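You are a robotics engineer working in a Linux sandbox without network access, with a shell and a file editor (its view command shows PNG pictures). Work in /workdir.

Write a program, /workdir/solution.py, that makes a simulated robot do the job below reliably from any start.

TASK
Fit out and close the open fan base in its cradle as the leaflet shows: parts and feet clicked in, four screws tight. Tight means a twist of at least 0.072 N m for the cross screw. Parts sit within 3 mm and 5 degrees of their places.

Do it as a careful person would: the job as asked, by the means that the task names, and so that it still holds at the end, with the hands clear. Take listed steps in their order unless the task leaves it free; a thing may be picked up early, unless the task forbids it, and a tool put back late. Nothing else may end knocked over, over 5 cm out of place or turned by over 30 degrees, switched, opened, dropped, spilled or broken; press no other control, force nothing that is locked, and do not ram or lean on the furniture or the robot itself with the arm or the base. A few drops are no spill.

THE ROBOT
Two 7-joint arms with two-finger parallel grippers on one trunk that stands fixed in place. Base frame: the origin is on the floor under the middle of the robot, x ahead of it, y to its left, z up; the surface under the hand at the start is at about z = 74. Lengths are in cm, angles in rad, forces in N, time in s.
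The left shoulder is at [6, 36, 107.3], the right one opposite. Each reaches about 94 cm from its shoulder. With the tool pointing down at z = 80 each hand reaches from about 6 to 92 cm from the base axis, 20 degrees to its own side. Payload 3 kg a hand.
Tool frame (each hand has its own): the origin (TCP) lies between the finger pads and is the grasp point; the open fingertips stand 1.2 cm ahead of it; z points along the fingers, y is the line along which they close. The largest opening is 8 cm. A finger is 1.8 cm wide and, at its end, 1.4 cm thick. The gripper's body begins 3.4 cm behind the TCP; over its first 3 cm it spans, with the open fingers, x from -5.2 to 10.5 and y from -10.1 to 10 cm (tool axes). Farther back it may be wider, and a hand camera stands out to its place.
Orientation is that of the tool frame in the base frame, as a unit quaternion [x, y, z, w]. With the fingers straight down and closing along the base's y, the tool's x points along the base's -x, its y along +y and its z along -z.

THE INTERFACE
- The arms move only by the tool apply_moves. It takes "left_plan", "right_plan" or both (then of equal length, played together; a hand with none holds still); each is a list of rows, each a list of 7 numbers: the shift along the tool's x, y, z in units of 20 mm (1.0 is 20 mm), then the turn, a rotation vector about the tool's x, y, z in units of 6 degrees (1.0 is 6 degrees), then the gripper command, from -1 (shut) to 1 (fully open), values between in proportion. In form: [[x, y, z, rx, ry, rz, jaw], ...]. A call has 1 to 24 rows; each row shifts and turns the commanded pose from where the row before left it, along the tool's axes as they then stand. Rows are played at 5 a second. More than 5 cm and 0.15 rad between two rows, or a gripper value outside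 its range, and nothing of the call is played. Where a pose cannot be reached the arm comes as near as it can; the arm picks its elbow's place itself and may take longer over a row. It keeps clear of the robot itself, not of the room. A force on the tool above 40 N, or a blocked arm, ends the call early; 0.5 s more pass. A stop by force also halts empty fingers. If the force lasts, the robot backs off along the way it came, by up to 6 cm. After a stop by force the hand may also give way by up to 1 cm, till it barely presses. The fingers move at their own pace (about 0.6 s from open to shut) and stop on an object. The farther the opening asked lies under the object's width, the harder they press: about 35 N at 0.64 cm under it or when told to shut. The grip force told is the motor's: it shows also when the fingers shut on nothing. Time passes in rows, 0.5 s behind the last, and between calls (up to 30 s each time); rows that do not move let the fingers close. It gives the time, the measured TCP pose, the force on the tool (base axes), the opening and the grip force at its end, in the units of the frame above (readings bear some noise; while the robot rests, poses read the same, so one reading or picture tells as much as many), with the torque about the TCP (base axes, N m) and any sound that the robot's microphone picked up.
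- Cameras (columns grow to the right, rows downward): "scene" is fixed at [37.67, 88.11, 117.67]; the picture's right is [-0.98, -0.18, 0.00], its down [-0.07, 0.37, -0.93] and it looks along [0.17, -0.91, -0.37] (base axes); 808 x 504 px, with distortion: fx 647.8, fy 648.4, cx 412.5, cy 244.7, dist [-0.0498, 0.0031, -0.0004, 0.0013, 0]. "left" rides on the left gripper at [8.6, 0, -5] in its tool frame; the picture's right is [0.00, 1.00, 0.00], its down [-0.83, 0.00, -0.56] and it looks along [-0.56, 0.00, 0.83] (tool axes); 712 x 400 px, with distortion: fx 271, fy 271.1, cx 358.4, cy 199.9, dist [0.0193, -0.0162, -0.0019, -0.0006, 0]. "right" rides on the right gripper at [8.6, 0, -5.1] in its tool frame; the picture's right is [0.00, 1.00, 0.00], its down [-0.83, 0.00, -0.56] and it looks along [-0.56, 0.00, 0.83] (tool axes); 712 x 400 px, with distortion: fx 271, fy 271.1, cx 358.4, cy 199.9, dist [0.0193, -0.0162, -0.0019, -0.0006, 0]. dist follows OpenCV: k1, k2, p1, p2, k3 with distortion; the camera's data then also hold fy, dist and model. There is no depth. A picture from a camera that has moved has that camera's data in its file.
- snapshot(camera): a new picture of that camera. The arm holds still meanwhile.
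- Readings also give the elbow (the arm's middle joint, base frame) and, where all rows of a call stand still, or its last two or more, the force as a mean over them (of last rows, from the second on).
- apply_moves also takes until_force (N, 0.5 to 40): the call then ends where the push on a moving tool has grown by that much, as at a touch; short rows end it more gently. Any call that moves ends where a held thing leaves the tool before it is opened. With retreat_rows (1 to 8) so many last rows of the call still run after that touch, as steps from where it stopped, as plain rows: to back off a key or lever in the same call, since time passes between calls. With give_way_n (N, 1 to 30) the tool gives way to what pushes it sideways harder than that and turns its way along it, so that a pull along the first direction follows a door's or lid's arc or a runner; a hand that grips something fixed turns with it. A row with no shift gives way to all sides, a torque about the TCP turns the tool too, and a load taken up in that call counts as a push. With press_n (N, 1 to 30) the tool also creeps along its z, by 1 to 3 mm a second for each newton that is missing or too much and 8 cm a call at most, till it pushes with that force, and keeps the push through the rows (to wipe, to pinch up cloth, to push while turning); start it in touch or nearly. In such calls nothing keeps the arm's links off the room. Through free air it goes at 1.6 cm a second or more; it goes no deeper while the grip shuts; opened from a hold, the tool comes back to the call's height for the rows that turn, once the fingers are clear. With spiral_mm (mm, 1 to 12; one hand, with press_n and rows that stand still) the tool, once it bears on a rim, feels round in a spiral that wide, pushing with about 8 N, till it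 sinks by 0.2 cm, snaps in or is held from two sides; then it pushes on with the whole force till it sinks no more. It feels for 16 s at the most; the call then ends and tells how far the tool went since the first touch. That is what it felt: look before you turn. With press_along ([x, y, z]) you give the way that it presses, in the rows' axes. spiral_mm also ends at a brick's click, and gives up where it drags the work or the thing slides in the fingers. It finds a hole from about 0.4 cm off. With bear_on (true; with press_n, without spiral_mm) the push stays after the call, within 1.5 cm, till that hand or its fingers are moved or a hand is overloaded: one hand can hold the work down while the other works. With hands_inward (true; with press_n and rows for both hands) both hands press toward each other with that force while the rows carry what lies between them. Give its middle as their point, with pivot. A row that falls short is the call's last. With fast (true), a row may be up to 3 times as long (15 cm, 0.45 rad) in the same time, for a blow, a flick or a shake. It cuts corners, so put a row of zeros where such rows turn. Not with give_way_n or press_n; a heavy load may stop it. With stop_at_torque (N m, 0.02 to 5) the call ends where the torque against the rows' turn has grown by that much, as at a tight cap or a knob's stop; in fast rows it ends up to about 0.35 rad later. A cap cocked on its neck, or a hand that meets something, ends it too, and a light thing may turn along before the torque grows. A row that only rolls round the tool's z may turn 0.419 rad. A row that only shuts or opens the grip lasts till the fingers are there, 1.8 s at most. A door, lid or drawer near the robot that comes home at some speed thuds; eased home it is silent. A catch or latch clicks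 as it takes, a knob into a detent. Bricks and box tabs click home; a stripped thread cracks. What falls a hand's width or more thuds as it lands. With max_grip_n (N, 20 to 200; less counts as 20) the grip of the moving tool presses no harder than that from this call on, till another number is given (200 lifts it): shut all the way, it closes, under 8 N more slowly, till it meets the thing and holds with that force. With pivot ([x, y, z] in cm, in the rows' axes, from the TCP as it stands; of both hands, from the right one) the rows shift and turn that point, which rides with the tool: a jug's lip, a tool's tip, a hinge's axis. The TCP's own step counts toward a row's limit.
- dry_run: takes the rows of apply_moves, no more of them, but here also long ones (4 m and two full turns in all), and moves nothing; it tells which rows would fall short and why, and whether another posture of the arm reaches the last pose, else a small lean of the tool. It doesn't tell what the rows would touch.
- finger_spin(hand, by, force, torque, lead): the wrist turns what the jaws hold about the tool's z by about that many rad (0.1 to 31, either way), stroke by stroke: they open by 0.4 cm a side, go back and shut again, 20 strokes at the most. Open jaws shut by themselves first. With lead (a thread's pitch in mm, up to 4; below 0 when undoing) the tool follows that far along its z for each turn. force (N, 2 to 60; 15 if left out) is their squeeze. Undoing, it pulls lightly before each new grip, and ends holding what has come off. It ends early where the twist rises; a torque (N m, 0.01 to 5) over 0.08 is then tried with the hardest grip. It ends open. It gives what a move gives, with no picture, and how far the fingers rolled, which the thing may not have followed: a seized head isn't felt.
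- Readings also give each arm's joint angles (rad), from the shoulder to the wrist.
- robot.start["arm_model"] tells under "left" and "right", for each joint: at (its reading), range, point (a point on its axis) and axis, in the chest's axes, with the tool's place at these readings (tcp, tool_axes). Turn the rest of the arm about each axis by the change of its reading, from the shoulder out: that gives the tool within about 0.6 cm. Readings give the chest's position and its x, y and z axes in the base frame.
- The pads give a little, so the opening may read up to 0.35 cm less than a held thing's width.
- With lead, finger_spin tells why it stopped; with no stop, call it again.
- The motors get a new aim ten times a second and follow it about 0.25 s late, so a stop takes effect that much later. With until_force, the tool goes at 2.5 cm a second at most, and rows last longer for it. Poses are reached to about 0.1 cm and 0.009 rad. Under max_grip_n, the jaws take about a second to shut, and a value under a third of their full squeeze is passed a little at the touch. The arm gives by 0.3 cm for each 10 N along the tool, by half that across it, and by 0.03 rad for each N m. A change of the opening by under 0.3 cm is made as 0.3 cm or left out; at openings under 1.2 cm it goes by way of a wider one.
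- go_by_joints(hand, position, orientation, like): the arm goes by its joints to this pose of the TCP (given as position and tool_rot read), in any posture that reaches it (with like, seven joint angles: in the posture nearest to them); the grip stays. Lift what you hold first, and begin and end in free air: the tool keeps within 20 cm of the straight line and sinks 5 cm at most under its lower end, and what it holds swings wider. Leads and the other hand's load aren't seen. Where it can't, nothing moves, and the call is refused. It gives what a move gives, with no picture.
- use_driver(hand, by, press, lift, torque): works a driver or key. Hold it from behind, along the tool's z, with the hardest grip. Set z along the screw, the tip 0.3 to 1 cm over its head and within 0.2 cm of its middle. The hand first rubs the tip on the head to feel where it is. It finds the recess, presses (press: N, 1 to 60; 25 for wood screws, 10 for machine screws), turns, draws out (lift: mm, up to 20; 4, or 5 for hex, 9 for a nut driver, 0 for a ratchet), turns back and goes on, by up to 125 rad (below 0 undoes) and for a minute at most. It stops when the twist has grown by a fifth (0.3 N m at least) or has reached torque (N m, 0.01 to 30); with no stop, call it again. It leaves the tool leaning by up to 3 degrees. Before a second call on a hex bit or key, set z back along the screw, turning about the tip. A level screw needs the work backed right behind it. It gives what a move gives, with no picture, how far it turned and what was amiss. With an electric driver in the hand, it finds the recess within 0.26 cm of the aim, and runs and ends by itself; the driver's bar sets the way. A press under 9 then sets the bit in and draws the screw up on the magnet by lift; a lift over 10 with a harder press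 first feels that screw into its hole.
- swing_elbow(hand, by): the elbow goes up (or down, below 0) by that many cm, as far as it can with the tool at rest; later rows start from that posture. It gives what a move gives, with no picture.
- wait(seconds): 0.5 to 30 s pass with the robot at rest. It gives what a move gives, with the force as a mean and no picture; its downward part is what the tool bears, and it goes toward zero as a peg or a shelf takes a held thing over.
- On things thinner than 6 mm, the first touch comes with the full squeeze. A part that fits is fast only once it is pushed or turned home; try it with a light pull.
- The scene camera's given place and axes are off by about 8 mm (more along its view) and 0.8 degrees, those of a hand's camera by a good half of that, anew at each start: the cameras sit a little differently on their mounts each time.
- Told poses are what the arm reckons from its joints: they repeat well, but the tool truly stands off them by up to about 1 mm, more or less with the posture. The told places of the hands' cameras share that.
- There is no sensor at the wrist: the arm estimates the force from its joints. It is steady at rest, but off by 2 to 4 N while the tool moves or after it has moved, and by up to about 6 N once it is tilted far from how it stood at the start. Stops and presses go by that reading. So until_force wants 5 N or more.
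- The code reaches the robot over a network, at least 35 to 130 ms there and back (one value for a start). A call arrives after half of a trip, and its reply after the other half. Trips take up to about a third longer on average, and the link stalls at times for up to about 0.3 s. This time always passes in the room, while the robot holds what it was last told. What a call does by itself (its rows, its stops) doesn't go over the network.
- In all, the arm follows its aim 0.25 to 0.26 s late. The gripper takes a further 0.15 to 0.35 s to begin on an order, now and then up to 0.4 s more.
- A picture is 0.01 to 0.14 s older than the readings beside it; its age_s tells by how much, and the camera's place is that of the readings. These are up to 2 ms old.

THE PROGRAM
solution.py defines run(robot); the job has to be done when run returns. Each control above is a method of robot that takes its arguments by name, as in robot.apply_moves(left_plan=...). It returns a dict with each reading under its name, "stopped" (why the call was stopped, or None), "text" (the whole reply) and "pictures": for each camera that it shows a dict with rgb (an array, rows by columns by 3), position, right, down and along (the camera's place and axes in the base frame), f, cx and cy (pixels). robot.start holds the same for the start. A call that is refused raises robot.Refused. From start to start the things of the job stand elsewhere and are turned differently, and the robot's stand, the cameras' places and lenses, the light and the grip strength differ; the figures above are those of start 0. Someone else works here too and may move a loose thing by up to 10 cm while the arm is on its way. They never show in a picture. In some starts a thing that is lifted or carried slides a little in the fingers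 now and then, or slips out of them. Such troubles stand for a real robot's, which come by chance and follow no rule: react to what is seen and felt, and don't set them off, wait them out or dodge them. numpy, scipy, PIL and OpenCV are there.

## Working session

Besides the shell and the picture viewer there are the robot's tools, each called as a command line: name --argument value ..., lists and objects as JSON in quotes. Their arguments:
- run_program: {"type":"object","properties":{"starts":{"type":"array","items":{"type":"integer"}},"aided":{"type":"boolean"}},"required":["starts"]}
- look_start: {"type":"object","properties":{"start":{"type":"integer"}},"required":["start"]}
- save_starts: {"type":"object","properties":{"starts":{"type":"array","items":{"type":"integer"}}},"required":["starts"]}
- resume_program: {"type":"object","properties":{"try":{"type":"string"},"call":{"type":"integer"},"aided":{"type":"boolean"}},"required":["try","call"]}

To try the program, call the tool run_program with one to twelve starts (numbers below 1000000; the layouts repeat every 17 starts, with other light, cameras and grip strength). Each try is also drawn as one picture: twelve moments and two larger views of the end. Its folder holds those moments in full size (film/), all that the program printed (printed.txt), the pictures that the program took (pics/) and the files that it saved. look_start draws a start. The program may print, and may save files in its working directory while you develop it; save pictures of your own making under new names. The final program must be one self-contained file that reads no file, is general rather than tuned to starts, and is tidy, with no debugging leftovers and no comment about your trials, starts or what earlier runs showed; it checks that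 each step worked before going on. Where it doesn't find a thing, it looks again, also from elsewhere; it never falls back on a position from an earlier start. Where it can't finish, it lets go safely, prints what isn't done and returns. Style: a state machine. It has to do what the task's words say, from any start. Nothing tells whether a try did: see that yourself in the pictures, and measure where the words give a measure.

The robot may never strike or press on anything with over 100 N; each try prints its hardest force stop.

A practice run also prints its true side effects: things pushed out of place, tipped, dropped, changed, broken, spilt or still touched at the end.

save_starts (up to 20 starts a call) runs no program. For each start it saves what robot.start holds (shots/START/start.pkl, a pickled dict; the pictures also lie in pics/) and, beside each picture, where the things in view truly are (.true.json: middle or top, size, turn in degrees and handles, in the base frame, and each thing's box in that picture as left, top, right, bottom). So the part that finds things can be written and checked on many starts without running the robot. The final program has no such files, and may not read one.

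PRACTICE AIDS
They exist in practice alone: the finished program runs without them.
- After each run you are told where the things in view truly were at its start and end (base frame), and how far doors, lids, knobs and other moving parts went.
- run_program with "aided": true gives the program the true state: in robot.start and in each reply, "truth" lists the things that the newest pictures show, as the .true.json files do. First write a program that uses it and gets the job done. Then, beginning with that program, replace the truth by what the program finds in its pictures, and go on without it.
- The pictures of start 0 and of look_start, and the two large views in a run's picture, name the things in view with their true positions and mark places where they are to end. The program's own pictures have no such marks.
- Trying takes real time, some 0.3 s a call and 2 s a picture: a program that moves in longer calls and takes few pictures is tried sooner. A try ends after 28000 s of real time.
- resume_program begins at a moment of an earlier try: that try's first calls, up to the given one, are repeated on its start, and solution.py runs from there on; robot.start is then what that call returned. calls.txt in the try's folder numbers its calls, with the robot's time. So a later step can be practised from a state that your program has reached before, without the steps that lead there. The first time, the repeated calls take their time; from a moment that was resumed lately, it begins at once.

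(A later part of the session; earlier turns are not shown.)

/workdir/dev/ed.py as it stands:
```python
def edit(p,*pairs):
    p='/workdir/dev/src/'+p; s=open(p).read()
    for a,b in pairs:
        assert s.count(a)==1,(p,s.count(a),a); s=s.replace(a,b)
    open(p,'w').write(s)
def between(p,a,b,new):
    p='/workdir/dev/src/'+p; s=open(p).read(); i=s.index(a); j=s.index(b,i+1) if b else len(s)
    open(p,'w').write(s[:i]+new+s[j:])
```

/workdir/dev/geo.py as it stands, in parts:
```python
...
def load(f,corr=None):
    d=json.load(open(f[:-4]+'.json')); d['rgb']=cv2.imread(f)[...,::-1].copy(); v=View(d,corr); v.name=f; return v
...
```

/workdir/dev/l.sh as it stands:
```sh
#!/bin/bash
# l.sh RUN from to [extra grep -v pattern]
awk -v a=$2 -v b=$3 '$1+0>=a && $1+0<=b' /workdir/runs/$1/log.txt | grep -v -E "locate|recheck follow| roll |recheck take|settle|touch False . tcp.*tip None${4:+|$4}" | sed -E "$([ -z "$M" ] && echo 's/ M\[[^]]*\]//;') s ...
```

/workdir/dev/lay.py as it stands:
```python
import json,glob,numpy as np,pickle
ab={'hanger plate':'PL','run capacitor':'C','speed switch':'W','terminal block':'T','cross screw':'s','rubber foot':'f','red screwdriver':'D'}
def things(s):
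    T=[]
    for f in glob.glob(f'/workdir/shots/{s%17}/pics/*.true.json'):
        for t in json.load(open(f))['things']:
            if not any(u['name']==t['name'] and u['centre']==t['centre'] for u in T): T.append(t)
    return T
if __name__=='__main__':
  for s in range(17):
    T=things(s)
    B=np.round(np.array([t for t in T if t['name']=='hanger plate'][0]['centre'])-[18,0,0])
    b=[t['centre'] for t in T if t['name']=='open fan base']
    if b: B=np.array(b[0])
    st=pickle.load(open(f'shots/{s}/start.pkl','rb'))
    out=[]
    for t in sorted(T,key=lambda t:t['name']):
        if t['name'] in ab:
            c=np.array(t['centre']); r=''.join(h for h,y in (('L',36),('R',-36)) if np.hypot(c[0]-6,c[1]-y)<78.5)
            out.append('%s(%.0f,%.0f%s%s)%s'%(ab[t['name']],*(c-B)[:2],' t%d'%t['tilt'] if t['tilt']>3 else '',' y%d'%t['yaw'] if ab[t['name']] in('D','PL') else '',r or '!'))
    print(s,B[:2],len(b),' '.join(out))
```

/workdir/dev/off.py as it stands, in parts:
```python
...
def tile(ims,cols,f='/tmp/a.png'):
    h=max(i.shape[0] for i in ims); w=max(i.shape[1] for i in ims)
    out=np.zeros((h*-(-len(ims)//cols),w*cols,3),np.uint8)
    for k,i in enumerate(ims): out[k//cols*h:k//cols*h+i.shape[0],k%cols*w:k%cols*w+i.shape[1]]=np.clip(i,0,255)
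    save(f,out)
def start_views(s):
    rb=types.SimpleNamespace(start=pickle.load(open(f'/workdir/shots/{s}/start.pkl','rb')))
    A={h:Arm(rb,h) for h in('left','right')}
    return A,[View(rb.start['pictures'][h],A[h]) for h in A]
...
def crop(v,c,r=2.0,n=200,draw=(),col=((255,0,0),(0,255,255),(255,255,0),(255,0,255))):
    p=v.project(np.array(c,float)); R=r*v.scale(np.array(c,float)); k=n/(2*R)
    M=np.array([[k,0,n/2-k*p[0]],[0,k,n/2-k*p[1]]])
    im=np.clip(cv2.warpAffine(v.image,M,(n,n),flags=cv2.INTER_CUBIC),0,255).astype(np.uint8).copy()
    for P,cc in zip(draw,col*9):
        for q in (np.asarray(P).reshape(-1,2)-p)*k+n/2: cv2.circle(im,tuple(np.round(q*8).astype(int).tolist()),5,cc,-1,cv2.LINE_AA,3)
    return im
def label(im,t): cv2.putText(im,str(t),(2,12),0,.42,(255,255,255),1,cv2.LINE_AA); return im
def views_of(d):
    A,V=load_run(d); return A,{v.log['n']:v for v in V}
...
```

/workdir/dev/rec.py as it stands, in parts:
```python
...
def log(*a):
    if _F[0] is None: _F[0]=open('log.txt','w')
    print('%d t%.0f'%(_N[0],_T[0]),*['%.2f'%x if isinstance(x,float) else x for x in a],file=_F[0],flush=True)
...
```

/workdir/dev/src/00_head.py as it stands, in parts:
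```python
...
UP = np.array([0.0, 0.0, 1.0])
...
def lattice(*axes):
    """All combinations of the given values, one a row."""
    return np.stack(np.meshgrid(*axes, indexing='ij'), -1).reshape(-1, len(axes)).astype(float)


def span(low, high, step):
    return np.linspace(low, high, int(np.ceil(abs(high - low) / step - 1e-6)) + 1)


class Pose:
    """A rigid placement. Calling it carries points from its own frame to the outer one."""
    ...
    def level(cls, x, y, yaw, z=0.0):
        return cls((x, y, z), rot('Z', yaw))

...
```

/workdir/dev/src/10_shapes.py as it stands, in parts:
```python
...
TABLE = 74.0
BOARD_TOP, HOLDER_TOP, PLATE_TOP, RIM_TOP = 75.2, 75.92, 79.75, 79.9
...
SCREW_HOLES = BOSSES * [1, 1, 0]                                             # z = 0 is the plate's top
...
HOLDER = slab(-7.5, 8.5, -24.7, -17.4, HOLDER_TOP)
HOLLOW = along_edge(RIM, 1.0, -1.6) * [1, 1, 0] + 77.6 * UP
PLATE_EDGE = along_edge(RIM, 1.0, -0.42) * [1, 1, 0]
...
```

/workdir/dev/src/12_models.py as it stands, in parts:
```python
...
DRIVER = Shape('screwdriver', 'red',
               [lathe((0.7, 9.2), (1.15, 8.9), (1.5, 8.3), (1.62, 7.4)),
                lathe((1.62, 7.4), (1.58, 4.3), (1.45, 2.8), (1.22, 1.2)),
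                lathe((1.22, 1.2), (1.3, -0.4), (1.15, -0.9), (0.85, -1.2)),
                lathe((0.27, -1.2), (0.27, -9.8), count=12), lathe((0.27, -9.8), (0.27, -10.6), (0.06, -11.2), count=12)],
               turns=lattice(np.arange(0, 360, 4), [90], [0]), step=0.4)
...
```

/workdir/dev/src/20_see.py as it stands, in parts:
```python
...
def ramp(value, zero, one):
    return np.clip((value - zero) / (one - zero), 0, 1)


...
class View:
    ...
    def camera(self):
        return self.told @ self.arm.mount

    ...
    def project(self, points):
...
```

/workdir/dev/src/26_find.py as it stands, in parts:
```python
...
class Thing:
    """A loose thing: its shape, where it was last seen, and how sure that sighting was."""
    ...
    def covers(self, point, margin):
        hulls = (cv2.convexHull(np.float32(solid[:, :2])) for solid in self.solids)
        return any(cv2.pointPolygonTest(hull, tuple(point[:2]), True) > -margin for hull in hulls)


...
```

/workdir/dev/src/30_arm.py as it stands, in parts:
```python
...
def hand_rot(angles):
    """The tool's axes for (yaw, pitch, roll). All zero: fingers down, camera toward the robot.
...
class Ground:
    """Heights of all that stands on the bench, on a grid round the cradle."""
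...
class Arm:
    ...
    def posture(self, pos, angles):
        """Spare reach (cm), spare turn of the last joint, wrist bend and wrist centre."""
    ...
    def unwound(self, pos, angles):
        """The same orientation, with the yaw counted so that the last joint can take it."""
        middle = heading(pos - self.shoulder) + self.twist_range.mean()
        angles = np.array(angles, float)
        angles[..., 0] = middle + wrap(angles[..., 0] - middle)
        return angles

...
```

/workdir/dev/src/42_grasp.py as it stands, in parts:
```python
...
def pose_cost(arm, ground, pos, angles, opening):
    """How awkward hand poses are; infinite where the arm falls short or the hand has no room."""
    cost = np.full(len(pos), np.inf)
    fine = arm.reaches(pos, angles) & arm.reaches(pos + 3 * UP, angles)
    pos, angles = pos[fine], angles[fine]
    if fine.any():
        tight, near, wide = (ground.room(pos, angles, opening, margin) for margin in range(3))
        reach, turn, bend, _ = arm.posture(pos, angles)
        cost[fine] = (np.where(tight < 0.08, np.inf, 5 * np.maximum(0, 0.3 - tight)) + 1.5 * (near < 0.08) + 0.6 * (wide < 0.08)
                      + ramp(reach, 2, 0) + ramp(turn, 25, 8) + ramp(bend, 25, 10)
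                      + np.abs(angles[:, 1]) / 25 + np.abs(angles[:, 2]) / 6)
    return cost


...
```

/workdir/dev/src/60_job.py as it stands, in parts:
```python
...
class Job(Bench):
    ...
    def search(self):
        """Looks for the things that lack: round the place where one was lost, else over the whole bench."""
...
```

View /tmp/a.png

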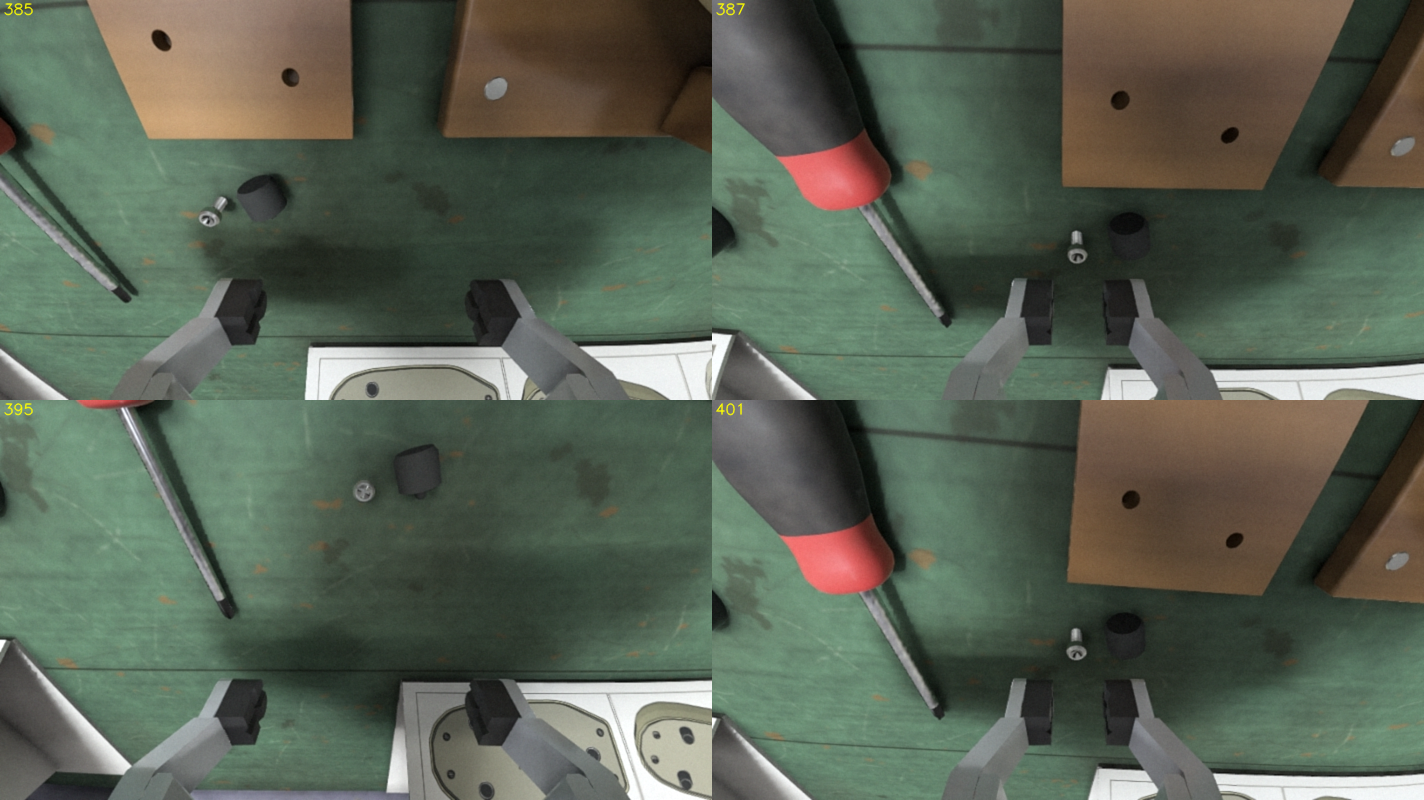

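```bash
cd /workdir/dev; cat off.py; cat > t30.py <<'E'
from off import *
arms,V=views_of('028_start2')
ims=[]
for n,v in V.items():
    if n>390: break
    p=np.array([80,-29.5,74.8])
    px=v.project(np.array([[83.7,-28.3,75],[75.9,-30.6,75]]))
    d=(np.array([[83.7,-28.3,75],[75.9,-30.6,75]])-v.camera.p)@v.camera.R[:,2]
    ok=(px[:,0]>10)&(px[:,0]<700)&(px[:,1]>10)&(px[:,1]<390)&(d>0)
    if ok.any(): print(n,ok,end='; ')
E
python3 t30.py; grep STATE ../runs/028_start2/log.txt | head -20 | tr '\n' ';'
```

```text
import glob,pickle,numpy as np,types,json,cv2,time,sys,os
for f in sorted(glob.glob('/workdir/dev/src/*.py')): exec(compile(open(f).read(),f,'exec'))
from lay import things
np.set_printoptions(precision=2,suppress=True,linewidth=200)
def save(f,img): cv2.imwrite(f,np.ascontiguousarray(np.clip(img,0,255).astype(np.uint8)[...,::-1]))
def tile(ims,cols,f='/tmp/a.png'):
    h=max(i.shape[0] for i in ims); w=max(i.shape[1] for i in ims)
    out=np.zeros((h*-(-len(ims)//cols),w*cols,3),np.uint8)
    for k,i in enumerate(ims): out[k//cols*h:k//cols*h+i.shape[0],k%cols*w:k%cols*w+i.shape[1]]=np.clip(i,0,255)
    save(f,out)
def start_views(s):
    rb=types.SimpleNamespace(start=pickle.load(open(f'/workdir/shots/{s}/start.pkl','rb')))
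    A={h:Arm(rb,h) for h in('left','right')}
    return A,[View(rb.start['pictures'][h],A[h]) for h in A]
def load_pic(f):
    d=json.load(open(f[:-4]+'.json')); d['rgb']=cv2.imread(f)[...,::-1]; return d
def load_run(d):
    """-> arms, views (each with .tag, .file)"""
    d=d if d.startswith('/') else glob.glob(f'/workdir/runs/{d}')[0]
    s=int(d.split('start')[-1])
    A,_=start_views(s%17)
    L=pickle.load(open(d+'/views.pkl','rb'))
    fs=[f for f in sorted(glob.glob(d+'/pics/*.png'),key=lambda f:int(os.path.basename(f).split('_')[0])) if not os.path.basename(f).startswith('000') and 'scene' not in f]
    V=[]
    for l,f in zip(L,fs):
        a=A[l['side']]; a.reply=l['reply']; a.skew=l.get('skew',a.skew); v=View(load_pic(f),a); v.tag=l['tag']; v.file=f; v.log=l
        assert np.linalg.norm(v.told.p-l['told'])<.2,(f,v.told.p,l['told'])
        a.mount=Pose().moved(l['mount'][:3],l['mount'][3:]); V.append(v)
    return A,V
DATA={int(d.split('start')[-1]):d for d in glob.glob('/workdir/runs/02[01]_start*')}
def load_cal(s):
    A,V=load_run(DATA[s]); cal=pickle.load(open('/workdir/dev/cal.pkl','rb'))
    for h,a in A.items(): a.mount=Pose().moved(cal[s,h][0][:3],cal[s,h][0][3:]); a.cradle=Pose(*cal[s,h][1:3]); a.base=Pose(*cal[s,h][3:5])
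    return A,V
def crop(v,c,r=2.0,n=200,draw=(),col=((255,0,0),(0,255,255),(255,255,0),(255,0,255))):
    p=v.project(np.array(c,float)); R=r*v.scale(np.array(c,float)); k=n/(2*R)
    M=np.array([[k,0,n/2-k*p[0]],[0,k,n/2-k*p[1]]])
    im=np.clip(cv2.warpAffine(v.image,M,(n,n),flags=cv2.INTER_CUBIC),0,255).astype(np.uint8).copy()
    for P,cc in zip(draw,col*9):
        for q in (np.asarray(P).reshape(-1,2)-p)*k+n/2: cv2.circle(im,tuple(np.round(q*8).astype(int).tolist()),5,cc,-1,cv2.LINE_AA,3)
    return im
def label(im,t): cv2.putText(im,str(t),(2,12),0,.42,(255,255,255),1,cv2.LINE_AA); return im
def views_of(d):
    A,V=load_run(d); return A,{v.log['n']:v for v in V}
SH={s.name:s for s in STOCK}
def load_state(run,n):
    s=int(run.split('start')[-1]); rb=types.SimpleNamespace(start=pickle.load(open(f'/workdir/shots/{s%17}/start.pkl','rb')))
    J=Job.__new__(Job); Bench.__init__(J,rb); memo={}
    class U(pickle.Unpickler):
        def persistent_load(s,i):
            if i[0]=='t':
                t=memo.setdefault(i[1],Thing.__new__(Thing)); t.__dict__.update(i[2]); return t
            return SH[i[1]] if i[0]=='s' else J.arms[i[1]=='right'] if i[0]=='a' else Pose(i[1],np.array(i[2])) if i[0]=='p' else (Pick if i[0]=='k' else Move)(*i[1])
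    d,A=U(open(f'/workdir/runs/{run}/state{n}.pkl','rb')).load(); J.__dict__.update(d)
    for a,x in zip(J.arms,A): a.__dict__.update(x)
    return J
1 [ True  True]; 2 [ True  True]; 6 [False  True]; 8 [ True  True]; 10 [ True  True]; 12 [ True False]; 14 [ True  True]; 16 [False  True]; 21 [False  True]; 23 [ True  True]; 27 [ True  True]; 31 [False  True]; 36 [ True  True]; 38 [ True  True]; 40 [ True  True]; 42 [False  True]; 52 [ True  True]; 114 [ True  True]; 116 [ True  True]; 127 [ True  True]; 172 [ True  True]; 174 [False  True]; 176 [ True  True]; 178 [ True False]; 188 [False  True]; 195 [ True  True]; 199 [ True  True]; 254 [ True  True]; 305 [ True  True]; 307 [ True  True]; 309 [ True  True]; 311 [ True  True]; 332 [ True  True]; 381 [ True  True]; 383 [ True  True]; 385 [ True  True]; 387 [ True  True]; 0 t0 STATE find_cradle cpu 0;2 t0 STATE search cpu 1;52 t104 STATE fit_part cpu 19;75 t164 STATE fit_part cpu 79;103 t212 STATE fit_part cpu 81;136 t278 STATE fit_part cpu 82;166 t332 STATE fit_plate cpu 83;166 t332 STATE make_room cpu 83;193 t386 STATE fit_plate cpu 85;225 t437 STATE set_screw cpu 87;252 t482 STATE run_down cpu 90;303 t595 STATE set_screw cpu 90;330 t642 STATE run_down cpu 93;379 t751 STATE set_screw cpu 93;393 t775 STATE set_screw cpu 95;407 t798 STATE set_screw cpu 97;421 t820 STATE set_screw cpu 99;435 t844 STATE set_screw cpu 102;449 t867 STATE set_screw cpu 104;
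```

```bash
cd /workdir/dev; cat > t30.py <<'E'
from off import *
arms,V=views_of('028_start2')
tile([label(crop(V[n],[80,-29.5,74.8],7,220),n) for n in (27,52,116,176,199,254,305,311,332,381)],5)
E
python3 t30.py; ./l.sh 028_start2 160 226 | cut -c1-200
```

```text
162 touch True l tcp [64.15 -14.92 79.21] tip [64.11 -14.94 77.14] F[-1.9 1.2 0.6] w1.93
162 offer [64.1 -14.88 77.8] sunk 0.66
163 ! ['heard: snap'] None
163 press None l tcp [64.15 -14.99 79.08] tip [64.12 -15.01 77.01] F[-9.5 7.1 25.4] w1.93
164 press None l tcp [64.14 -14.99 79.08] tip [64.11 -15.01 77.01] F[-3.9 1. 3.5] w1.93
166 STATE fit_plate cpu 83
166 STATE make_room cpu 83
169 elbow [-3.49, 27.69, 137.42]
176 inspect screw True [82.96 -17.5 74.89] r[-0.2 0. 0.] tilt 0
176 plan plan_racking r cost 3.5 lean -3 spin 135 pick [83.21 -17.76 76.28] [135. -3. 0.] open 2.0 hold [-0.43 -0. 1.37] -> [66.6 -28.3 75.7] [135. -3. 0.] tilt 0
183 took screw 0.81 [-0.46 -0. 1.26] z[3. 0.]
185 touch True r tcp [65.81 -27.69 77.96] tip [65.53 -27.41 75.88] F[0.4 0. 1.1] w0.81
188 load 0.64 [-0.46 -0. 1.22] z[3. 0.] -> [-0.46 0.03 1.22] z[3. -1.] 
188 spot 188 hole [-0.04 0.02 0.]
191 touch True r tcp [66.71 -28.63 77.25] tip [66.43 -28.35 75.21] F[0.6 -0.1 1.2] w0.81
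191 offer [66.46 -28.37 75.92] sunk 0.71
193 STATE fit_plate cpu 85
199 inspect plate True [81.31 -12.61 74.03] r[-2.1 0. 0.] tilt 0
199 plan fit_plate r cost 3.0 lean -3 spin 180 pick [81.28 -12.16 75.53] [178. -3. 0.] open 4.4 hold [-0.04 0.45 1.5] -> [64.1 -9. 79.7] [180. -3. 0.] tilt 0
203 base [201, 203] 4 [64.13 -9.11] 0.2
212 took plate 3.18 [0.05 0.45 1.46] z[3. -0.]
214 load 0.85 [0.05 0.45 1.46] z[3. -0.] -> [0.02 0.52 1.46] z[3.4 -0.2] 
219 touch True r tcp [64.02 -8.66 81.19] tip [64.13 -9.17 79.63] F[-0.3 0.1 -1.2] w3.18
219 offer [64.13 -9.11 79.9] sunk 0.27
225 recheck fit_plate [223, 225] plate 0.89 d [-0. 0.03 -0.] [64.13 -9.15 79.73] r[0.4 -0.1 -0.2]
225 STATE set_screw cpu 87
```

View /tmp/a.png

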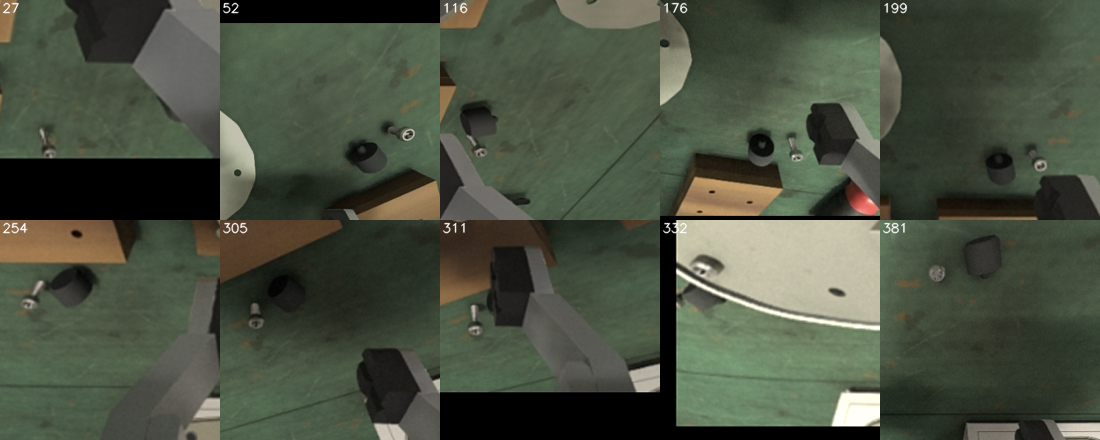

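```bash
cd /workdir/dev; cat > tw.py <<'E'
import sys,re
for r in sys.argv[1:]:
    on=False; out=[]
    for l in open(f'/workdir/runs/{r}/log.txt'):
        if 'STATE' in l:
            if out and len(out)>3: print(' '.join(out))
            on='tighten' in l; out=[r[-7:]+':'+l.split()[0]] if on else []
        elif on:
            m=re.search(r'(touch|press).* tip \[([^\]]*)\] F\[([^\]]*)\] M\[([^\]]*)\]',l)
            if m:
                z=float(m[2].split()[2]); 
                if z>78: out.append(('T' if m[1]=='touch' else '')+'%d/%d'%(round((z-80)*100),round(100*float(m[4].split()[2]))))
            if 'TROUBLE' in l: out.append('TROUBLE')
E
python3 tw.py 028_start3 028_start6 025_start10
```

```text
_start3:590 T74/4 73/11 75/5 75/6 42/-4 46/-2 42/26 43/23 43/18 44/28 43/41 44/-5
_start3:609 T61/14 39/7 37/0 36/4 38/14 38/5 38/-2 39/8 41/-5 38/8 38/13 39/8 29/10 29/12 28/24 30/17 30/31 30/4
_start3:634 T39/5 38/5 38/6 37/9 29/17 29/7 29/17 28/30 28/17 29/31 30/10
_start3:652 T42/2 41/-4 31/-7 32/11 32/23 33/17 30/27 33/25 32/28 30/2
_start6:572 T21/15 18/2 18/1 21/-1 19/-3 20/2 18/2 18/8 1/2 1/19 0/10 -9/5 -10/-8 -10/27 -10/46 -10/33 -10/5
_start6:595 T23/12 20/-2 18/-6 1/-5 -2/-8 -2/-1 -2/-11 -2/-10 2/-8 2/2 1/10 -8/12 -13/17 -10/21 -8/22 -10/25 -9/20 -11/35 -9/2
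_start6:618 T2/17 -1/6 -1/10 -9/28 -10/12 -10/21 -10/20 -10/25 -10/31 -10/2
_start6:634 T11/-5 9/10 9/41 10/45 10/7
start10:554 T73/-2 70/-6 71/-1 71/-1 73/-1 74/-6 73/3 73/2 73/-2 74/-18 72/-3 43/2 43/11 43/13 43/19 43/25 42/25 43/32 43/46
start10:581 T78/8 76/-4 76/4 76/13 76/-2 76/12 78/15 77/7 76/1 76/0 59/16 48/5 47/-3 49/11 48/16 49/19 48/22 49/20 48/38 48/41 49/38
start10:608 T37/-1 39/-7 40/2 38/-5 38/1 38/1 36/10 35/-5 37/5 38/-3 37/22 36/4 36/-5 36/3 37/4 37/6 38/9 38/12 36/2 36/8 37/4 38/3 37/7 36/9 36/15 36/7 36/6 37/-1 35/9 34/6 36/-4 TROUBLE
start10:647 T77/-7 78/5 78/1 77/8 78/-5 78/-6 76/0 77/1 76/-2 77/-1 76/-2 78/2 75/-4 78/-2 77/11 77/6 77/2 77/13 77/11 76/5 76/13 76/13 47/14 47/14 47/20 47/40 47/29 46/52
start10:683 T80/7 79/-6 78/4 76/1 76/-6 77/4 74/-11 75/8 74/4 74/5 74/13 74/10 75/9 57/-4 56/6 58/2 57/15 56/-1 55/6 56/5 58/5 57/4 57/0 55/3 48/-3 46/-1 45/9 45/32 47/28 48/40
```

```bash
cd /workdir/runs; grep -l "left the tool" */log.txt; for r in 023_start6 028_start1 028_start6; do grep -B2 -A8 "left the tool" $r/log.txt | head -14 | sed -E 's/  */ /g; s/\[ /[/g; s/ \]/]/g; s/tip None //' | cut -c1-210; echo; done; grep -c SLID */log.txt | grep -v ":0"
```

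```text
023_start6/log.txt
028_start1/log.txt
028_start6/log.txt
028_start7/log.txt
128 t202 touch False l tcp [50.48 8.96 76.12] F[-0.3 -0.3 1.1] M[-0.03 0.06 -0.02] w3.10
130 t205 took capacitor 1.90 [0.02 0. 1.27] z[0. 0.]
131 t208 ! [] stopped in row 12 (left hand): the held thing left the tool; the commanded pose is now the measured one 
131 t208 TROUBLE the left arm stopped: stopped in row 12 (left hand): the held thing left the tool; the commanded pose is now the measured one
132 t208 STATE survey cpu 23
159 t256 found plate 1 [(0.87, [77.2, -6.3, 74.0])]
159 t256 found screwdriver 1 [(0.72, [73.3, -36.6, 75.4])]
159 t256 found capacitor 1 [(0.22, [57.5, -49.6, 77.1])]
165 t270 locate [161, 163, 165] 0.11
165 t270 inspect capacitor False [57.52 -49.55 77.09] r[52.2 0. 0.2] tilt 0
165 t270 found terminal block 1 [(0.66, [73.0, 13.5, 74.9])]
165 t270 found switch 1 [(0.73, [61.7, 10.0, 75.0])]

67 t123 touch False l tcp [66.96 10.16 76.03] F[0.4 0.3 1.1] M[0.09 0.03 -0.01] w3.17
69 t126 took capacitor 1.91 [-0.01 0. 1.16] z[0. 0.]
70 t128 ! [] stopped in row 4 (left hand): the held thing left the tool; the commanded pose is now the measured one
70 t128 TROUBLE the capacitor slipped from the fingers ['l tcp [64.92 6.63 82.46] tip [64.91 6.62 80.42] F[0.2 1.4 -0.1] M[-0.07 -0.02 -0.03] w0.00']
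72 t130 STATE search cpu 79
84 t148 found capacitor 1 [(0.87, [66.1, 8.6, 74.9])]
90 t157 locate [86, 88, 90] 0.93
90 t157 inspect capacitor True [66.08 8.58 74.9] r[-0.8 0. 0.] tilt 0
90 t157 STATE fit_part cpu 81
96 t165 locate [92, 94, 96] 0.93
96 t165 inspect capacitor True [66.08 8.58 74.88] r[-0.9 0. 0.] tilt 0

124 t201 touch False l tcp [73.15 13.65 76.38] F[-0.4 -0.9 0.1] M[0. -0.15 -0.14] w3.17
126 t204 took terminal block 1.90 [-0.48 -0. 1.38] z[12. -0.]
127 t206 ! [] stopped in row 5 (left hand): the held thing left the tool; the commanded pose is now the measured one
127 t206 TROUBLE the terminal block slipped from the fingers ['l tcp [72.73 4.32 78.66] tip [72.93 3.86 76.37] F[-0.3 0.1 0.7] M[-0.08 0.05 -0.21] w0.00']
129 t209 STATE search cpu 85
141 t229 found terminal block 1 [(0.74, [73.0, 9.9, 75.0])]
147 t239 locate [143, 145, 147] 0.77
147 t239 inspect terminal block True [73.01 9.92 74.94] r[102.7 0. 0.] tilt 0
147 t239 STATE fit_part cpu 88
153 t247 locate [149, 151, 153] 0.78
153 t247 inspect terminal block True [73.02 9.91 74.94] r[102.7 0. 0.] tilt 0

023_start10/log.txt:1
025_start10/log.txt:1
025_start13/log.txt:8
025_start14/log.txt:13
026_start13/log.txt:3
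028_start1/log.txt:5
028_start3/log.txt:2
028_start6/log.txt:2
028_start8/log.txt:2
```

```bash
cd /workdir/dev
cat > e.py <<'E'
import sys; sys.path.insert(0,'/workdir/dev')
from ed import *
open('/workdir/dev/src/42_grasp.py','a').write('''

def plan_swivel(arm, cradle, ground, things, lean):
    """A spot beside a wall of the holder and a yaw at which the wall stops the tip of the screwdriver
    while the hand turns to another pitch."""
    options = []
    for x, y, toward in WALL_SPOTS:
        spot = cradle([x, y, TABLE])
        crowding = sum(thing.covers(spot, margin) for thing in things for margin in (1, 1.5, 2.5))
        for aside in (0, -12, 12):
            yaw = cradle.yaw + toward + aside + 180 * (lean < arm.lean)
            angles = arm.unwound(spot, lattice([yaw], span(arm.lean, lean, 15), [0]))
            cost = pose_cost(arm, ground, np.tile(spot + 19 * UP, (len(angles), 1)), angles, arm.width).mean()
            options.append((cost + abs(aside) / 8 + 4 * crowding + abs(angles[0, 0] - arm.angles[0]) / 300, spot, angles[0, 0]))
    return min(options, key=lambda option: option[0])
''')
edit('/workdir/dev/src/10_shapes.py',("HOLLOW = along","""# Spots beside the holder: x, y and the heading toward its wall.
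WALL_SPOTS = np.vstack([lattice([10], [-22.5, -19.5], [180]), lattice([-9], [-22.5, -19.5], [0]),
                        lattice([-4.5, 0.5, 5.5], [-26.2], [90]), lattice([-4.5, 5.5], [-15.9], [-90])])
HOLLOW = along"""))
E
cat ed.py; python3 e.py; cat > t31.py <<'E'
from off import *
for s in range(17):
    T=things(s); b=[t for t in T if 'fan base' in t['name']][0]['centre']
    A,_=start_views(s); cr=Pose.level(b[0],b[1],0); g=Ground(cr,True)
    out=[]
    for h,a in A.items():
        above=cr(SCREW_HOLES+(PLATE_TOP+20)*UP)
        if a.posture(above,np.zeros(3))[0].min()<.5: continue
        for l0,l1 in((-87,0),(0,-79),(87,0),(0,79)):
            a.load=Thing(DRIVER,Pose(R=hand_rot([0,l0,0]).T)); a.reply=dict(a.reply); a.reply[h+'_width']=3.2
            c,sp,y=plan_swivel(a,cr,g,[],l1)
            out.append('%s %.1f %s %d'%(h[0],c,(sp-cr.p)[:2].round().astype(int),y))
    print(s,b[:2],' | '.join(out))
E
python3 t31.py
```

```text
def edit(p,*pairs):
    p='/workdir/dev/src/'+p; s=open(p).read()
    for a,b in pairs:
        assert s.count(a)==1,(p,s.count(a),a); s=s.replace(a,b)
    open(p,'w').write(s)
def between(p,a,b,new):
    p='/workdir/dev/src/'+p; s=open(p).read(); i=s.index(a); j=s.index(b,i+1) if b else len(s)
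    open(p,'w').write(s[:i]+new+s[j:])Traceback (most recent call last):
  File "/workdir/dev/e.py", line 19, in <module>
    edit('/workdir/dev/src/10_shapes.py',("HOLLOW = along","""# Spots beside the holder: x, y and the heading toward its wall.
    ~~~~^^^^^^^^^^^^^^^^^^^^^^^^^^^^^^^^^^^^^^^^^^^^^^^^^^^^^^^^^^^^^^^^^^^^^^^^^^^^^^^^^^^^^^^^^^^^^^^^^^^^^^^^^^^^^^^^^^^^^^
    WALL_SPOTS = np.vstack([lattice([10], [-22.5, -19.5], [180]), lattice([-9], [-22.5, -19.5], [0]),
    ^^^^^^^^^^^^^^^^^^^^^^^^^^^^^^^^^^^^^^^^^^^^^^^^^^^^^^^^^^^^^^^^^^^^^^^^^^^^^^^^^^^^^^^^^^^^^^^^^
                            lattice([-4.5, 0.5, 5.5], [-26.2], [90]), lattice([-4.5, 5.5], [-15.9], [-90])])
                            ^^^^^^^^^^^^^^^^^^^^^^^^^^^^^^^^^^^^^^^^^^^^^^^^^^^^^^^^^^^^^^^^^^^^^^^^^^^^^^^^
    HOLLOW = along"""))
    ^^^^^^^^^^^^^^^^^^^
  File "/workdir/dev/ed.py", line 2, in edit
    p='/workdir/dev/src/'+p; s=open(p).read()
                               ~~~~^^^
FileNotFoundError: [Errno 2] No such file or directory: '/workdir/dev/src//workdir/dev/src/10_shapes.py'
Traceback (most recent call last):
  File "/workdir/dev/t31.py", line 11, in <module>
    c,sp,y=plan_swivel(a,cr,g,[],l1)
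           ~~~~~~~~~~~^^^^^^^^^^^^^^
  File "/workdir/dev/src/42_grasp.py", line 145, in plan_swivel
    for x, y, toward in WALL_SPOTS:
                        ^^^^^^^^^^
NameError: name 'WALL_SPOTS' is not defined
```

```bash
cd /workdir/dev; cat > e.py <<'E'
import sys; sys.path.insert(0,'/workdir/dev')
from ed import *
edit('10_shapes.py',("HOLLOW = along","""# Spots beside the holder: x, y and the heading toward its wall.
WALL_SPOTS = np.vstack([lattice([10], [-22.5, -19.5], [180]), lattice([-9], [-22.5, -19.5], [0]),
                        lattice([-4.5, 0.5, 5.5], [-26.2], [90]), lattice([-4.5, 5.5], [-15.9], [-90])])
HOLLOW = along"""))
E
python3 e.py;python3 t31.py
```

```text
0 [59.0, 11.0] l 3.7 [ -4 -16] -102 | l 2.2 [ -9 -22] -179 | l 2.0 [  0 -26] -90 | l 1.9 [ -4 -16] -90Traceback (most recent call last):
  File "/workdir/dev/t31.py", line 3, in <module>
    T=things(s); b=[t for t in T if 'fan base' in t['name']][0]['centre']
                   ~~~~~~~~~~~~~~~~~~~~~~~~~~~~~~~~~~~~~~~~~^^^
IndexError: list index out of range
```

```bash
cd /workdir/dev; cat lay.py | head -30; python3 -c "
from lay import things
print([t['name'] for t in things(1)])"
```

```text
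import json,glob,numpy as np,pickle
ab={'hanger plate':'PL','run capacitor':'C','speed switch':'W','terminal block':'T','cross screw':'s','rubber foot':'f','red screwdriver':'D'}
def things(s):
    T=[]
    for f in glob.glob(f'/workdir/shots/{s%17}/pics/*.true.json'):
        for t in json.load(open(f))['things']:
            if not any(u['name']==t['name'] and u['centre']==t['centre'] for u in T): T.append(t)
    return T
if __name__=='__main__':
  for s in range(17):
    T=things(s)
    B=np.round(np.array([t for t in T if t['name']=='hanger plate'][0]['centre'])-[18,0,0])
    b=[t['centre'] for t in T if t['name']=='open fan base']
    if b: B=np.array(b[0])
    st=pickle.load(open(f'shots/{s}/start.pkl','rb'))
    out=[]
    for t in sorted(T,key=lambda t:t['name']):
        if t['name'] in ab:
            c=np.array(t['centre']); r=''.join(h for h,y in (('L',36),('R',-36)) if np.hypot(c[0]-6,c[1]-y)<78.5)
            out.append('%s(%.0f,%.0f%s%s)%s'%(ab[t['name']],*(c-B)[:2],' t%d'%t['tilt'] if t['tilt']>3 else '',' y%d'%t['yaw'] if ab[t['name']] in('D','PL') else '',r or '!'))
    print(s,B[:2],len(b),' '.join(out))
['hanger plate', 'run capacitor', 'speed switch', 'terminal block', 'cross screw', 'cross screw', 'cross screw', 'cross screw', 'rubber foot', 'rubber foot', 'rubber foot', 'solder tube', 'fuse tube', 'round capacitor', 'red screwdriver', 'oil bottle']
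```

```bash
cd /workdir/dev; sed -i "s/T=things(s); b=.*/A,VV=start_views(s); b=find_cradle(VV)[0].p.round()/" t31.py; python3 t31.py; cd ..; python3 dev/lay.py
```

```text
0 [59. 11.] l 3.7 [ -4 -16] -102 | l 2.2 [ -9 -22] -179 | l 2.0 [  0 -26] -90 | l 1.9 [ -4 -16] -90
1 [59. -9.] l inf [ 10 -22] -180 | l 2.2 [ -9 -20] -180 | l inf [ 10 -22] 0 | l 3.4 [ -4 -16] -102 | r 1.7 [ -9 -22] 0 | r 1.9 [ -4 -16] 90 | r 2.0 [ -4 -16] 90 | r 1.9 [ -4 -26] 90
2 [63. -9.] r 1.7 [ -9 -22] 0 | r 1.9 [ -4 -16] 90 | r 2.0 [ -4 -16] 90 | r 1.9 [ -4 -26] 90
3 [59.  1.] l inf [ 10 -22] -180 | l 2.2 [ -9 -22] -180 | l 3.6 [ -4 -26] -102 | l 1.9 [ -4 -16] -90 | r 1.7 [ -9 -22] 0 | r 1.9 [ -4 -16] 90 | r 2.0 [ -4 -16] 90 | r 1.9 [ -4 -26] 90
4 [59.  1.] l inf [ 10 -22] -179 | l 2.2 [ -9 -22] -179 | l 3.6 [ -4 -26] -102 | l 1.9 [ -4 -16] -90 | r 1.7 [ -9 -22] 0 | r 1.9 [ -4 -16] 90 | r 2.0 [ -4 -16] 90 | r 1.9 [ -4 -26] 90
5 [59. -9.] l inf [ 10 -22] -180 | l 2.2 [ -9 -20] -180 | l inf [ 10 -22] 0 | l 3.4 [ -4 -16] -102 | r 1.7 [ -9 -22] 0 | r 1.9 [ -4 -26] -89 | r 2.0 [ -4 -16] 90 | r 1.9 [ -4 -26] 90
6 [59. -8.] l inf [ 10 -22] -180 | l 2.2 [ -9 -20] -180 | l inf [ 10 -22] 0 | l 3.4 [ -4 -16] -102 | r 1.7 [ -9 -22] 0 | r 1.9 [ -4 -16] 90 | r 2.0 [ -4 -16] 90 | r 1.9 [ -4 -26] 90
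7 [59.  1.] l inf [ 10 -22] -179 | l 2.2 [ -9 -22] -179 | l 3.6 [ -4 -26] -102 | l 1.9 [ -4 -16] -90 | r 1.7 [ -9 -22] 0 | r 1.9 [ -4 -16] 90 | r 2.0 [ -4 -16] 90 | r 1.9 [  0 -26] 89
8 [63. -4.] l inf [ 10 -22] -180 | l 2.2 [ -9 -20] -179 | l inf [ 10 -22] 0 | l 1.9 [ -4 -16] -90 | r 1.7 [ -9 -22] 0 | r 1.9 [ -4 -16] 90 | r 2.0 [ -4 -16] 90 | r 1.9 [ -4 -26] 90
9 [64. -4.] l inf [ 10 -22] -180 | l 2.2 [ -9 -20] -180 | l inf [ 10 -22] 0 | l 1.9 [ -4 -16] -90 | r 1.8 [ -9 -22] 0 | r 1.9 [ -4 -16] 90 | r 2.0 [ -4 -16] 90 | r 1.9 [ -4 -26] 90
10 [59.  1.] l inf [ 10 -22] -179 | l 2.2 [ -9 -22] -180 | l 3.6 [ -4 -26] -102 | l 1.9 [ -4 -16] -90 | r 1.7 [ -9 -22] 0 | r 1.9 [ -4 -16] 90 | r 2.0 [ -4 -16] 90 | r 1.9 [ -4 -26] 90
11 [65. 11.] l inf [ 10 -22] -180 | l 2.2 [ -9 -22] -180 | l 2.0 [ -4 -26] -89 | l 1.9 [ -4 -16] -90
12 [59. -4.] l inf [ 10 -22] -180 | l 2.2 [ -9 -22] -180 | l inf [ 10 -22] 0 | l 1.9 [ -4 -16] -90 | r 1.7 [ -9 -22] 0 | r 1.9 [ -4 -16] 90 | r 2.0 [ -4 -16] 90 | r 1.9 [ -4 -26] 90
13 [58.  1.] l inf [ 10 -22] -179 | l 2.2 [ -9 -20] -179 | l 3.6 [ -4 -26] -102 | l 1.9 [ -4 -16] -90 | r 1.7 [ -9 -22] 0 | r 1.9 [ -4 -16] 90 | r 2.0 [ -4 -16] 90 | r 1.9 [ -4 -26] 90
14 [59.  1.] l inf [ 10 -22] -180 | l 2.2 [ -9 -22] -180 | l 3.6 [ -4 -26] -102 | l 1.9 [ -4 -16] -90 | r 1.7 [ -9 -22] 0 | r 1.9 [ -4 -16] 90 | r 2.0 [ -4 -16] 90 | r 1.9 [  6 -26] 89
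15 [59. -4.] l inf [ 10 -22] -180 | l 2.2 [ -9 -20] -179 | l inf [ 10 -22] 0 | l 1.9 [ -4 -16] -90 | r 1.7 [ -9 -22] 0 | r 1.9 [ -4 -16] 90 | r 2.0 [ -4 -16] 90 | r 1.9 [ -4 -26] 90
16 [58.  1.] l inf [ 10 -22] -179 | l 2.2 [ -9 -22] -180 | l 3.6 [ -4 -26] -102 | l 1.9 [ -4 -16] -90 | r 1.7 [ -9 -22] 0 | r 1.9 [ -4 -16] 89 | r 2.0 [ -4 -16] 89 | r 1.9 [  6 -26] 89
0 [59. 11.] 1 s(-13,-27)LR s(19,1)L s(-14,-19)LR s(-14,-2)LR PL(18,0 y-88)L D(-1,-34 y-18)R f(17,-3)L f(19,-16)R f(14,-13)LR C(7,24)L W(-18,-0)LR T(-13,9)LR
1 [59. -7.] 0 s(-10,6)LR s(14,-19)R s(22,2)! s(19,6)! PL(18,-0 y-91)R D(3,-32 y13)R f(12,-8 t173)R f(-10,-11 t90)LR f(-15,-20)LR C(8,17)LR W(-9,22)LR T(-15,14)LR
2 [64. -9.] 1 s(12,-24)R s(8,11)LR s(-14,-25)R s(19,-8)! PL(17,-4 y-92)! f(-13,-20)R f(-12,4)LR f(20,-19)R C(0,26)L W(10,22)L T(-3,19)LR
3 [59.  1.] 1 s(14,2)LR s(14,-13)R s(-14,-3)LR s(16,10)L PL(18,0 y-88)! D(8,-30 y31)R f(1,-16 t90)LR f(10,-15 t90)R f(-10,-15)LR C(-10,22)LR W(-16,13)LR T(1,18)LR
4 [59.  1.] 0 s(-15,-3)LR s(19,-17)R s(2,-15 t78)LR s(19,2)! PL(18,0 y-88)! D(15,-31 y-10)R f(-5,-16 t145)LR f(-12,-9 t180)LR f(11,-17)R C(-17,-9)LR W(-17,18)LR T(-4,25)L
5 [59. -9.] 1 s(-14,-16)LR s(21,0)! s(-11,-6)LR s(11,-15)R PL(18,1 y-92)R D(8,-33 y-23)R f(-14,2)LR f(-11,-20)LR f(18,-8)R C(3,26)LR W(19,26)L T(-0,18)LR
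6 [59. -6.] 0 s(-8,-18)LR s(-12,-12)LR s(11,-10)R s(-14,-8)LR PL(18,-0 y-89)R D(16,-31 y6)R f(-11,2)LR f(-14,6)LR f(18,-9)R C(-8,15)LR W(3,16)LR T(14,20)L
7 [59.  1.] 0 s(-16,9)LR s(12,0)LR s(7,-16)LR s(15,4)L PL(18,0 y-88)! D(13,-30 y1)R f(-16,-12)LR f(18,-20)R f(14,-8)R C(16,26)L W(-16,1)LR T(5,24)L
8 [64. -4.] 1 s(-11,-6)LR s(20,0)! s(-12,-19)LR s(20,-15)! PL(18,0 y-88)! D(6,-29 y31)R f(-14,3)LR f(-15,-5)LR f(10,-14)R C(-18,24)LR W(-21,9)LR T(17,26)L
9 [64. -5.] 0 s(16,-10)R s(-10,10)LR s(11,-4)R s(18,10)! PL(18,0 y-87)! D(4,-32 y0)R f(3,-14 t97)R f(-10,-18)LR f(14,-4)R C(-19,-6)LR W(-17,24)LR T(2,20)LR
10 [59.  1.] 1 s(-12,1)LR s(10,-17)R s(10,-22)R s(11,10)L PL(18,0 y-88)! D(6,-28 y-1)R f(16,-10)R f(-10,-11)LR f(-12,-19)LR C(5,22)L W(19,18)L T(23,26)L
11 [64. 11.] 1 s(12,-0)L s(-16,-16)LR s(-10,-20)LR s(23,-4)! PL(18,0 y-89)! D(5,-34 y-20)R f(-1,-28 t180)LR f(15,-4)! f(17,-20)! C(-14,-2)LR W(-1,21)L T(-13,19)L
12 [59. -4.] 0 s(9,-8)R s(11,9)LR s(-16,2)LR s(-16,-13)LR PL(18,0 y-88)R D(1,-34 y-13)R f(19,-1)R f(12,-5)R f(18,-20)R C(-8,18)LR W(-13,6)LR T(21,19)L
13 [59.  1.] 1 s(-12,-6)LR s(20,-11)R s(22,-9)! s(-11,-2)LR PL(18,-2 y-87)! D(13,-26 y27)R f(19,-6)R f(-9,-16)LR f(-13,-17)LR C(20,15)L W(-7,27)L T(-15,-1)LR
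14 [59.  1.] 0 s(-11,8)LR s(16,-23)R s(20,-6)! s(-15,-15)LR PL(18,0 y-88)! D(4,-33 y-20)R f(15,-10)R f(10,-18)R f(11,-23)R C(-16,3)LR W(12,21)L T(4,27)L
15 [59.  5.] 0 s(-15,-6)LR s(18,-7)! s(16,-12)R s(16,-1)L PL(18,-0 y-92)L D(4,-40 y-13)R f(20,-24)R f(10,-22 t34)R f(-15,-25)LR C(-17,-0)LR W(-8,10)LR T(3,17)L
16 [59.  1.] 1 s(13,5)LR s(-11,-8)LR s(5,-15)LR s(-6,-14)LR PL(18,2 y-91)L D(6,-32 y-22)R f(-14,-23)LR f(16,-1)LR f(-11,6)LR C(-7,24)LR W(8,22)L T(-16,15)LR
```

```bash
cd /workdir/dev; python3 - <<'E'
from off import *
s=pickle.load(open('/workdir/shots/0/start.pkl','rb'))
m=s['arm_model']['right']
for k in m: print(k,np.array(m[k]).round(2).tolist())
A,_=start_views(0); a=A['right']
print(a.posture(a.pos,a.angles))
for y in (0,45,90,135,180,-45,-90): print(y,a.posture(np.array([50,-25,93.]),np.array([y,-87,0.])))
E
ls; cat mk.sh
```

```text
at [0.12, -0.03, 0.11, 2.16, 0.0, 1.02, 0.23]
range [[-2.86, 2.86], [-1.73, 1.73], [-2.86, 2.86], [0.1, 3.04], [-2.86, 2.86], [-0.58, 3.12], [-3.65, 2.08]]
point [[6.0, -36.0, 0.0], [6.0, -36.0, 0.0], [4.99, -36.12, 31.58], [13.02, -34.25, 31.85], [49.07, -25.89, 18.69], [49.07, -25.89, 18.69], [57.63, -23.91, 7.97]]
axis [[0.0, 0.0, 1.0], [-0.12, 0.99, 0.0], [-0.03, -0.0, 1.0], [-0.23, 0.97, -0.0], [0.83, 0.19, -0.53], [-0.23, 0.97, -0.0], [-0.0, -0.0, -1.0]]
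ba1.pkl
ba1.py
cal.pkl
cr0.pkl
e.py
e1.py
e10.py
e11.py
e2.py
e3.py
e4.py
e5.py
e6.py
e7.py
e8.py
e9.py
ed.py
geo.py
l.sh
lay.py
lint.py
mk.sh
mont.py
off.py
p.py
par.sh
rec.py
src
t1.py
t10.py
t11.py
t12.py
t13.py
t14.py
t15.py
t16.py
t2.py
t20.py
t21.py
t22.py
t23.py
t3.py
t30.py
t31.py
t4.py
t5.py
t6.py
t7.py
t8.py
t9.py
tw.py
v.py
xlib.py
#!/bin/bash
# mk.sh [final | RUNDIR CALL]
cd /workdir/dev
if [ "$1" = final ]; then cat src/*.py > ../solution.py; exit; fi
cat src/*.py rec.py > ../solution.py
if [ -n "$2" ]; then echo "RESUME=($2,'$(base64 -w0 ../runs/$1/state$2.pkl)','$(python -c "
import pickle,base64
s=pickle.load(open('/workdir/shots/0/start.pkl','rb'))
print(base64.b64encode(pickle.dumps({'arm_model':s['arm_model'],'chest position':s['chest position'],'pictures':{h:{'position':[0,0,0]} for h in('left','right')}})).decode())")')" >> ../solution.py; fi
python -c "exec(open('/workdir/solution.py').read())"Traceback (most recent call last):
  File "<stdin>", line 4, in <module>
numpy._core._exceptions._UFuncOutputCastingError: Cannot cast ufunc 'multiply' output from dtype('float64') to dtype('bool') with casting rule 'same_kind'
```

```bash
cd /workdir/dev; cat > e.py <<'E'
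import sys; sys.path.insert(0,'/workdir/dev')
from ed import *
between('10_shapes.py',"# Spots beside the holder","HOLLOW = along","""# Spots beside the holder and the board: x, y and the heading toward the wall.
WALL_SPOTS = np.vstack([lattice([-4.5, 5.5], [-15.8], [-90]), lattice([-4.5, 0.5, 5.5], [-26.2], [90]),
                        lattice([10], [-21], [180]), lattice([-9], [-21], [0]),
                        lattice([-4.5, 5.5], [-15.6], [90]), lattice([-5, 5], [15.5], [-90]),
                        lattice([10.2], [-10, 10], [180]), lattice([-10.2], [-10, 10], [0])])
""")
between('42_grasp.py',"def plan_swivel",None,'''def plan_swivel(arm, cradle, ground, things, lean):
    """A spot and a yaw at which a wall stops the screwdriver's tip while the hand turns to another pitch."""
    options = []
    for rank, (x, y, toward) in enumerate(WALL_SPOTS):
        spot = cradle([x, y, TABLE])
        crowding = sum(thing.covers(spot, margin) for thing in things for margin in (1.3, 1.8, 2.5))
        for aside in (0, -12, 12):
            yaw = cradle.yaw + toward + aside + 180 * (lean < arm.lean)
            angles = arm.unwound(spot, lattice([yaw], span(arm.lean, lean, 15), [0]))
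            cost = pose_cost(arm, ground, np.tile(spot + 19 * UP, (len(angles), 1)), angles, arm.width).mean()
            cost += rank / 12 + abs(aside) / 8 + 4 * crowding + abs(angles[0, 0] - arm.angles[0]) / 300
            options.append((cost, spot, angles[0, 0]))
    return min(options, key=lambda option: option[0])[1:]
''')
edit('42_grasp.py',("ramp(bend, 25, 10)\n","ramp(bend, 25, 10) + 2 * ramp(bend, 105, 150)\n"))
E
python3 e.py; sed -i 's/c,sp,y=plan_swivel(a,cr,g,\[\],l1)/sp,y=plan_swivel(a,cr,g,[],l1); an=lattice([y],span(l0,l1,15),[0]); c=pose_cost(a,g,np.tile(sp+19*UP,(len(an),1)),an,3.2).mean()/; s/range(17)/(0,1,2,3,8,11)/' t31.py; python3 t31.py
```

```text
0 [59. 11.] l 1.7 [-5 16] -90 | l 1.6 [ -9 -21] -180 | l 1.7 [  0 -26] -90 | l 1.6 [ -4 -16] -90
1 [59. -9.] l 1.9 [-5 16] -90 | l 1.6 [-10 -10] -180 | l 2.2 [-10  10] -180 | l 1.6 [ -4 -16] -102 | r 1.8 [ -4 -16] -90 | r 1.6 [ -4 -16] 89 | r 1.7 [ -4 -16] 89 | r 1.6 [ -4 -26] 90
2 [63. -9.] r 1.8 [ -4 -16] -90 | r 1.6 [ -4 -16] 90 | r 1.7 [ -4 -16] 90 | r 1.6 [ -4 -26] 90
3 [59.  1.] l 1.8 [-5 16] -89 | l 1.6 [ -9 -21] -179 | l 1.7 [  6 -16] -90 | l 1.6 [ -4 -16] -90 | r 1.8 [ -4 -26] 90 | r 1.6 [ -4 -16] 90 | r 1.7 [ -4 -16] 90 | r 1.6 [ -4 -26] 90
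8 [63. -4.] l 1.8 [-5 16] -89 | l 1.6 [ -9 -21] -179 | l 1.7 [ -4 -16] -102 | l 1.6 [ -4 -16] -90 | r 1.9 [ -4 -16] -90 | r 1.6 [ -4 -16] 90 | r 1.7 [ -4 -16] 90 | r 1.6 [ -4 -26] 90
11 [65. 11.] l 1.7 [-5 16] -90 | l 1.6 [ -9 -21] -180 | l 1.7 [ -4 -26] -89 | l 1.6 [ -4 -16] -90
```

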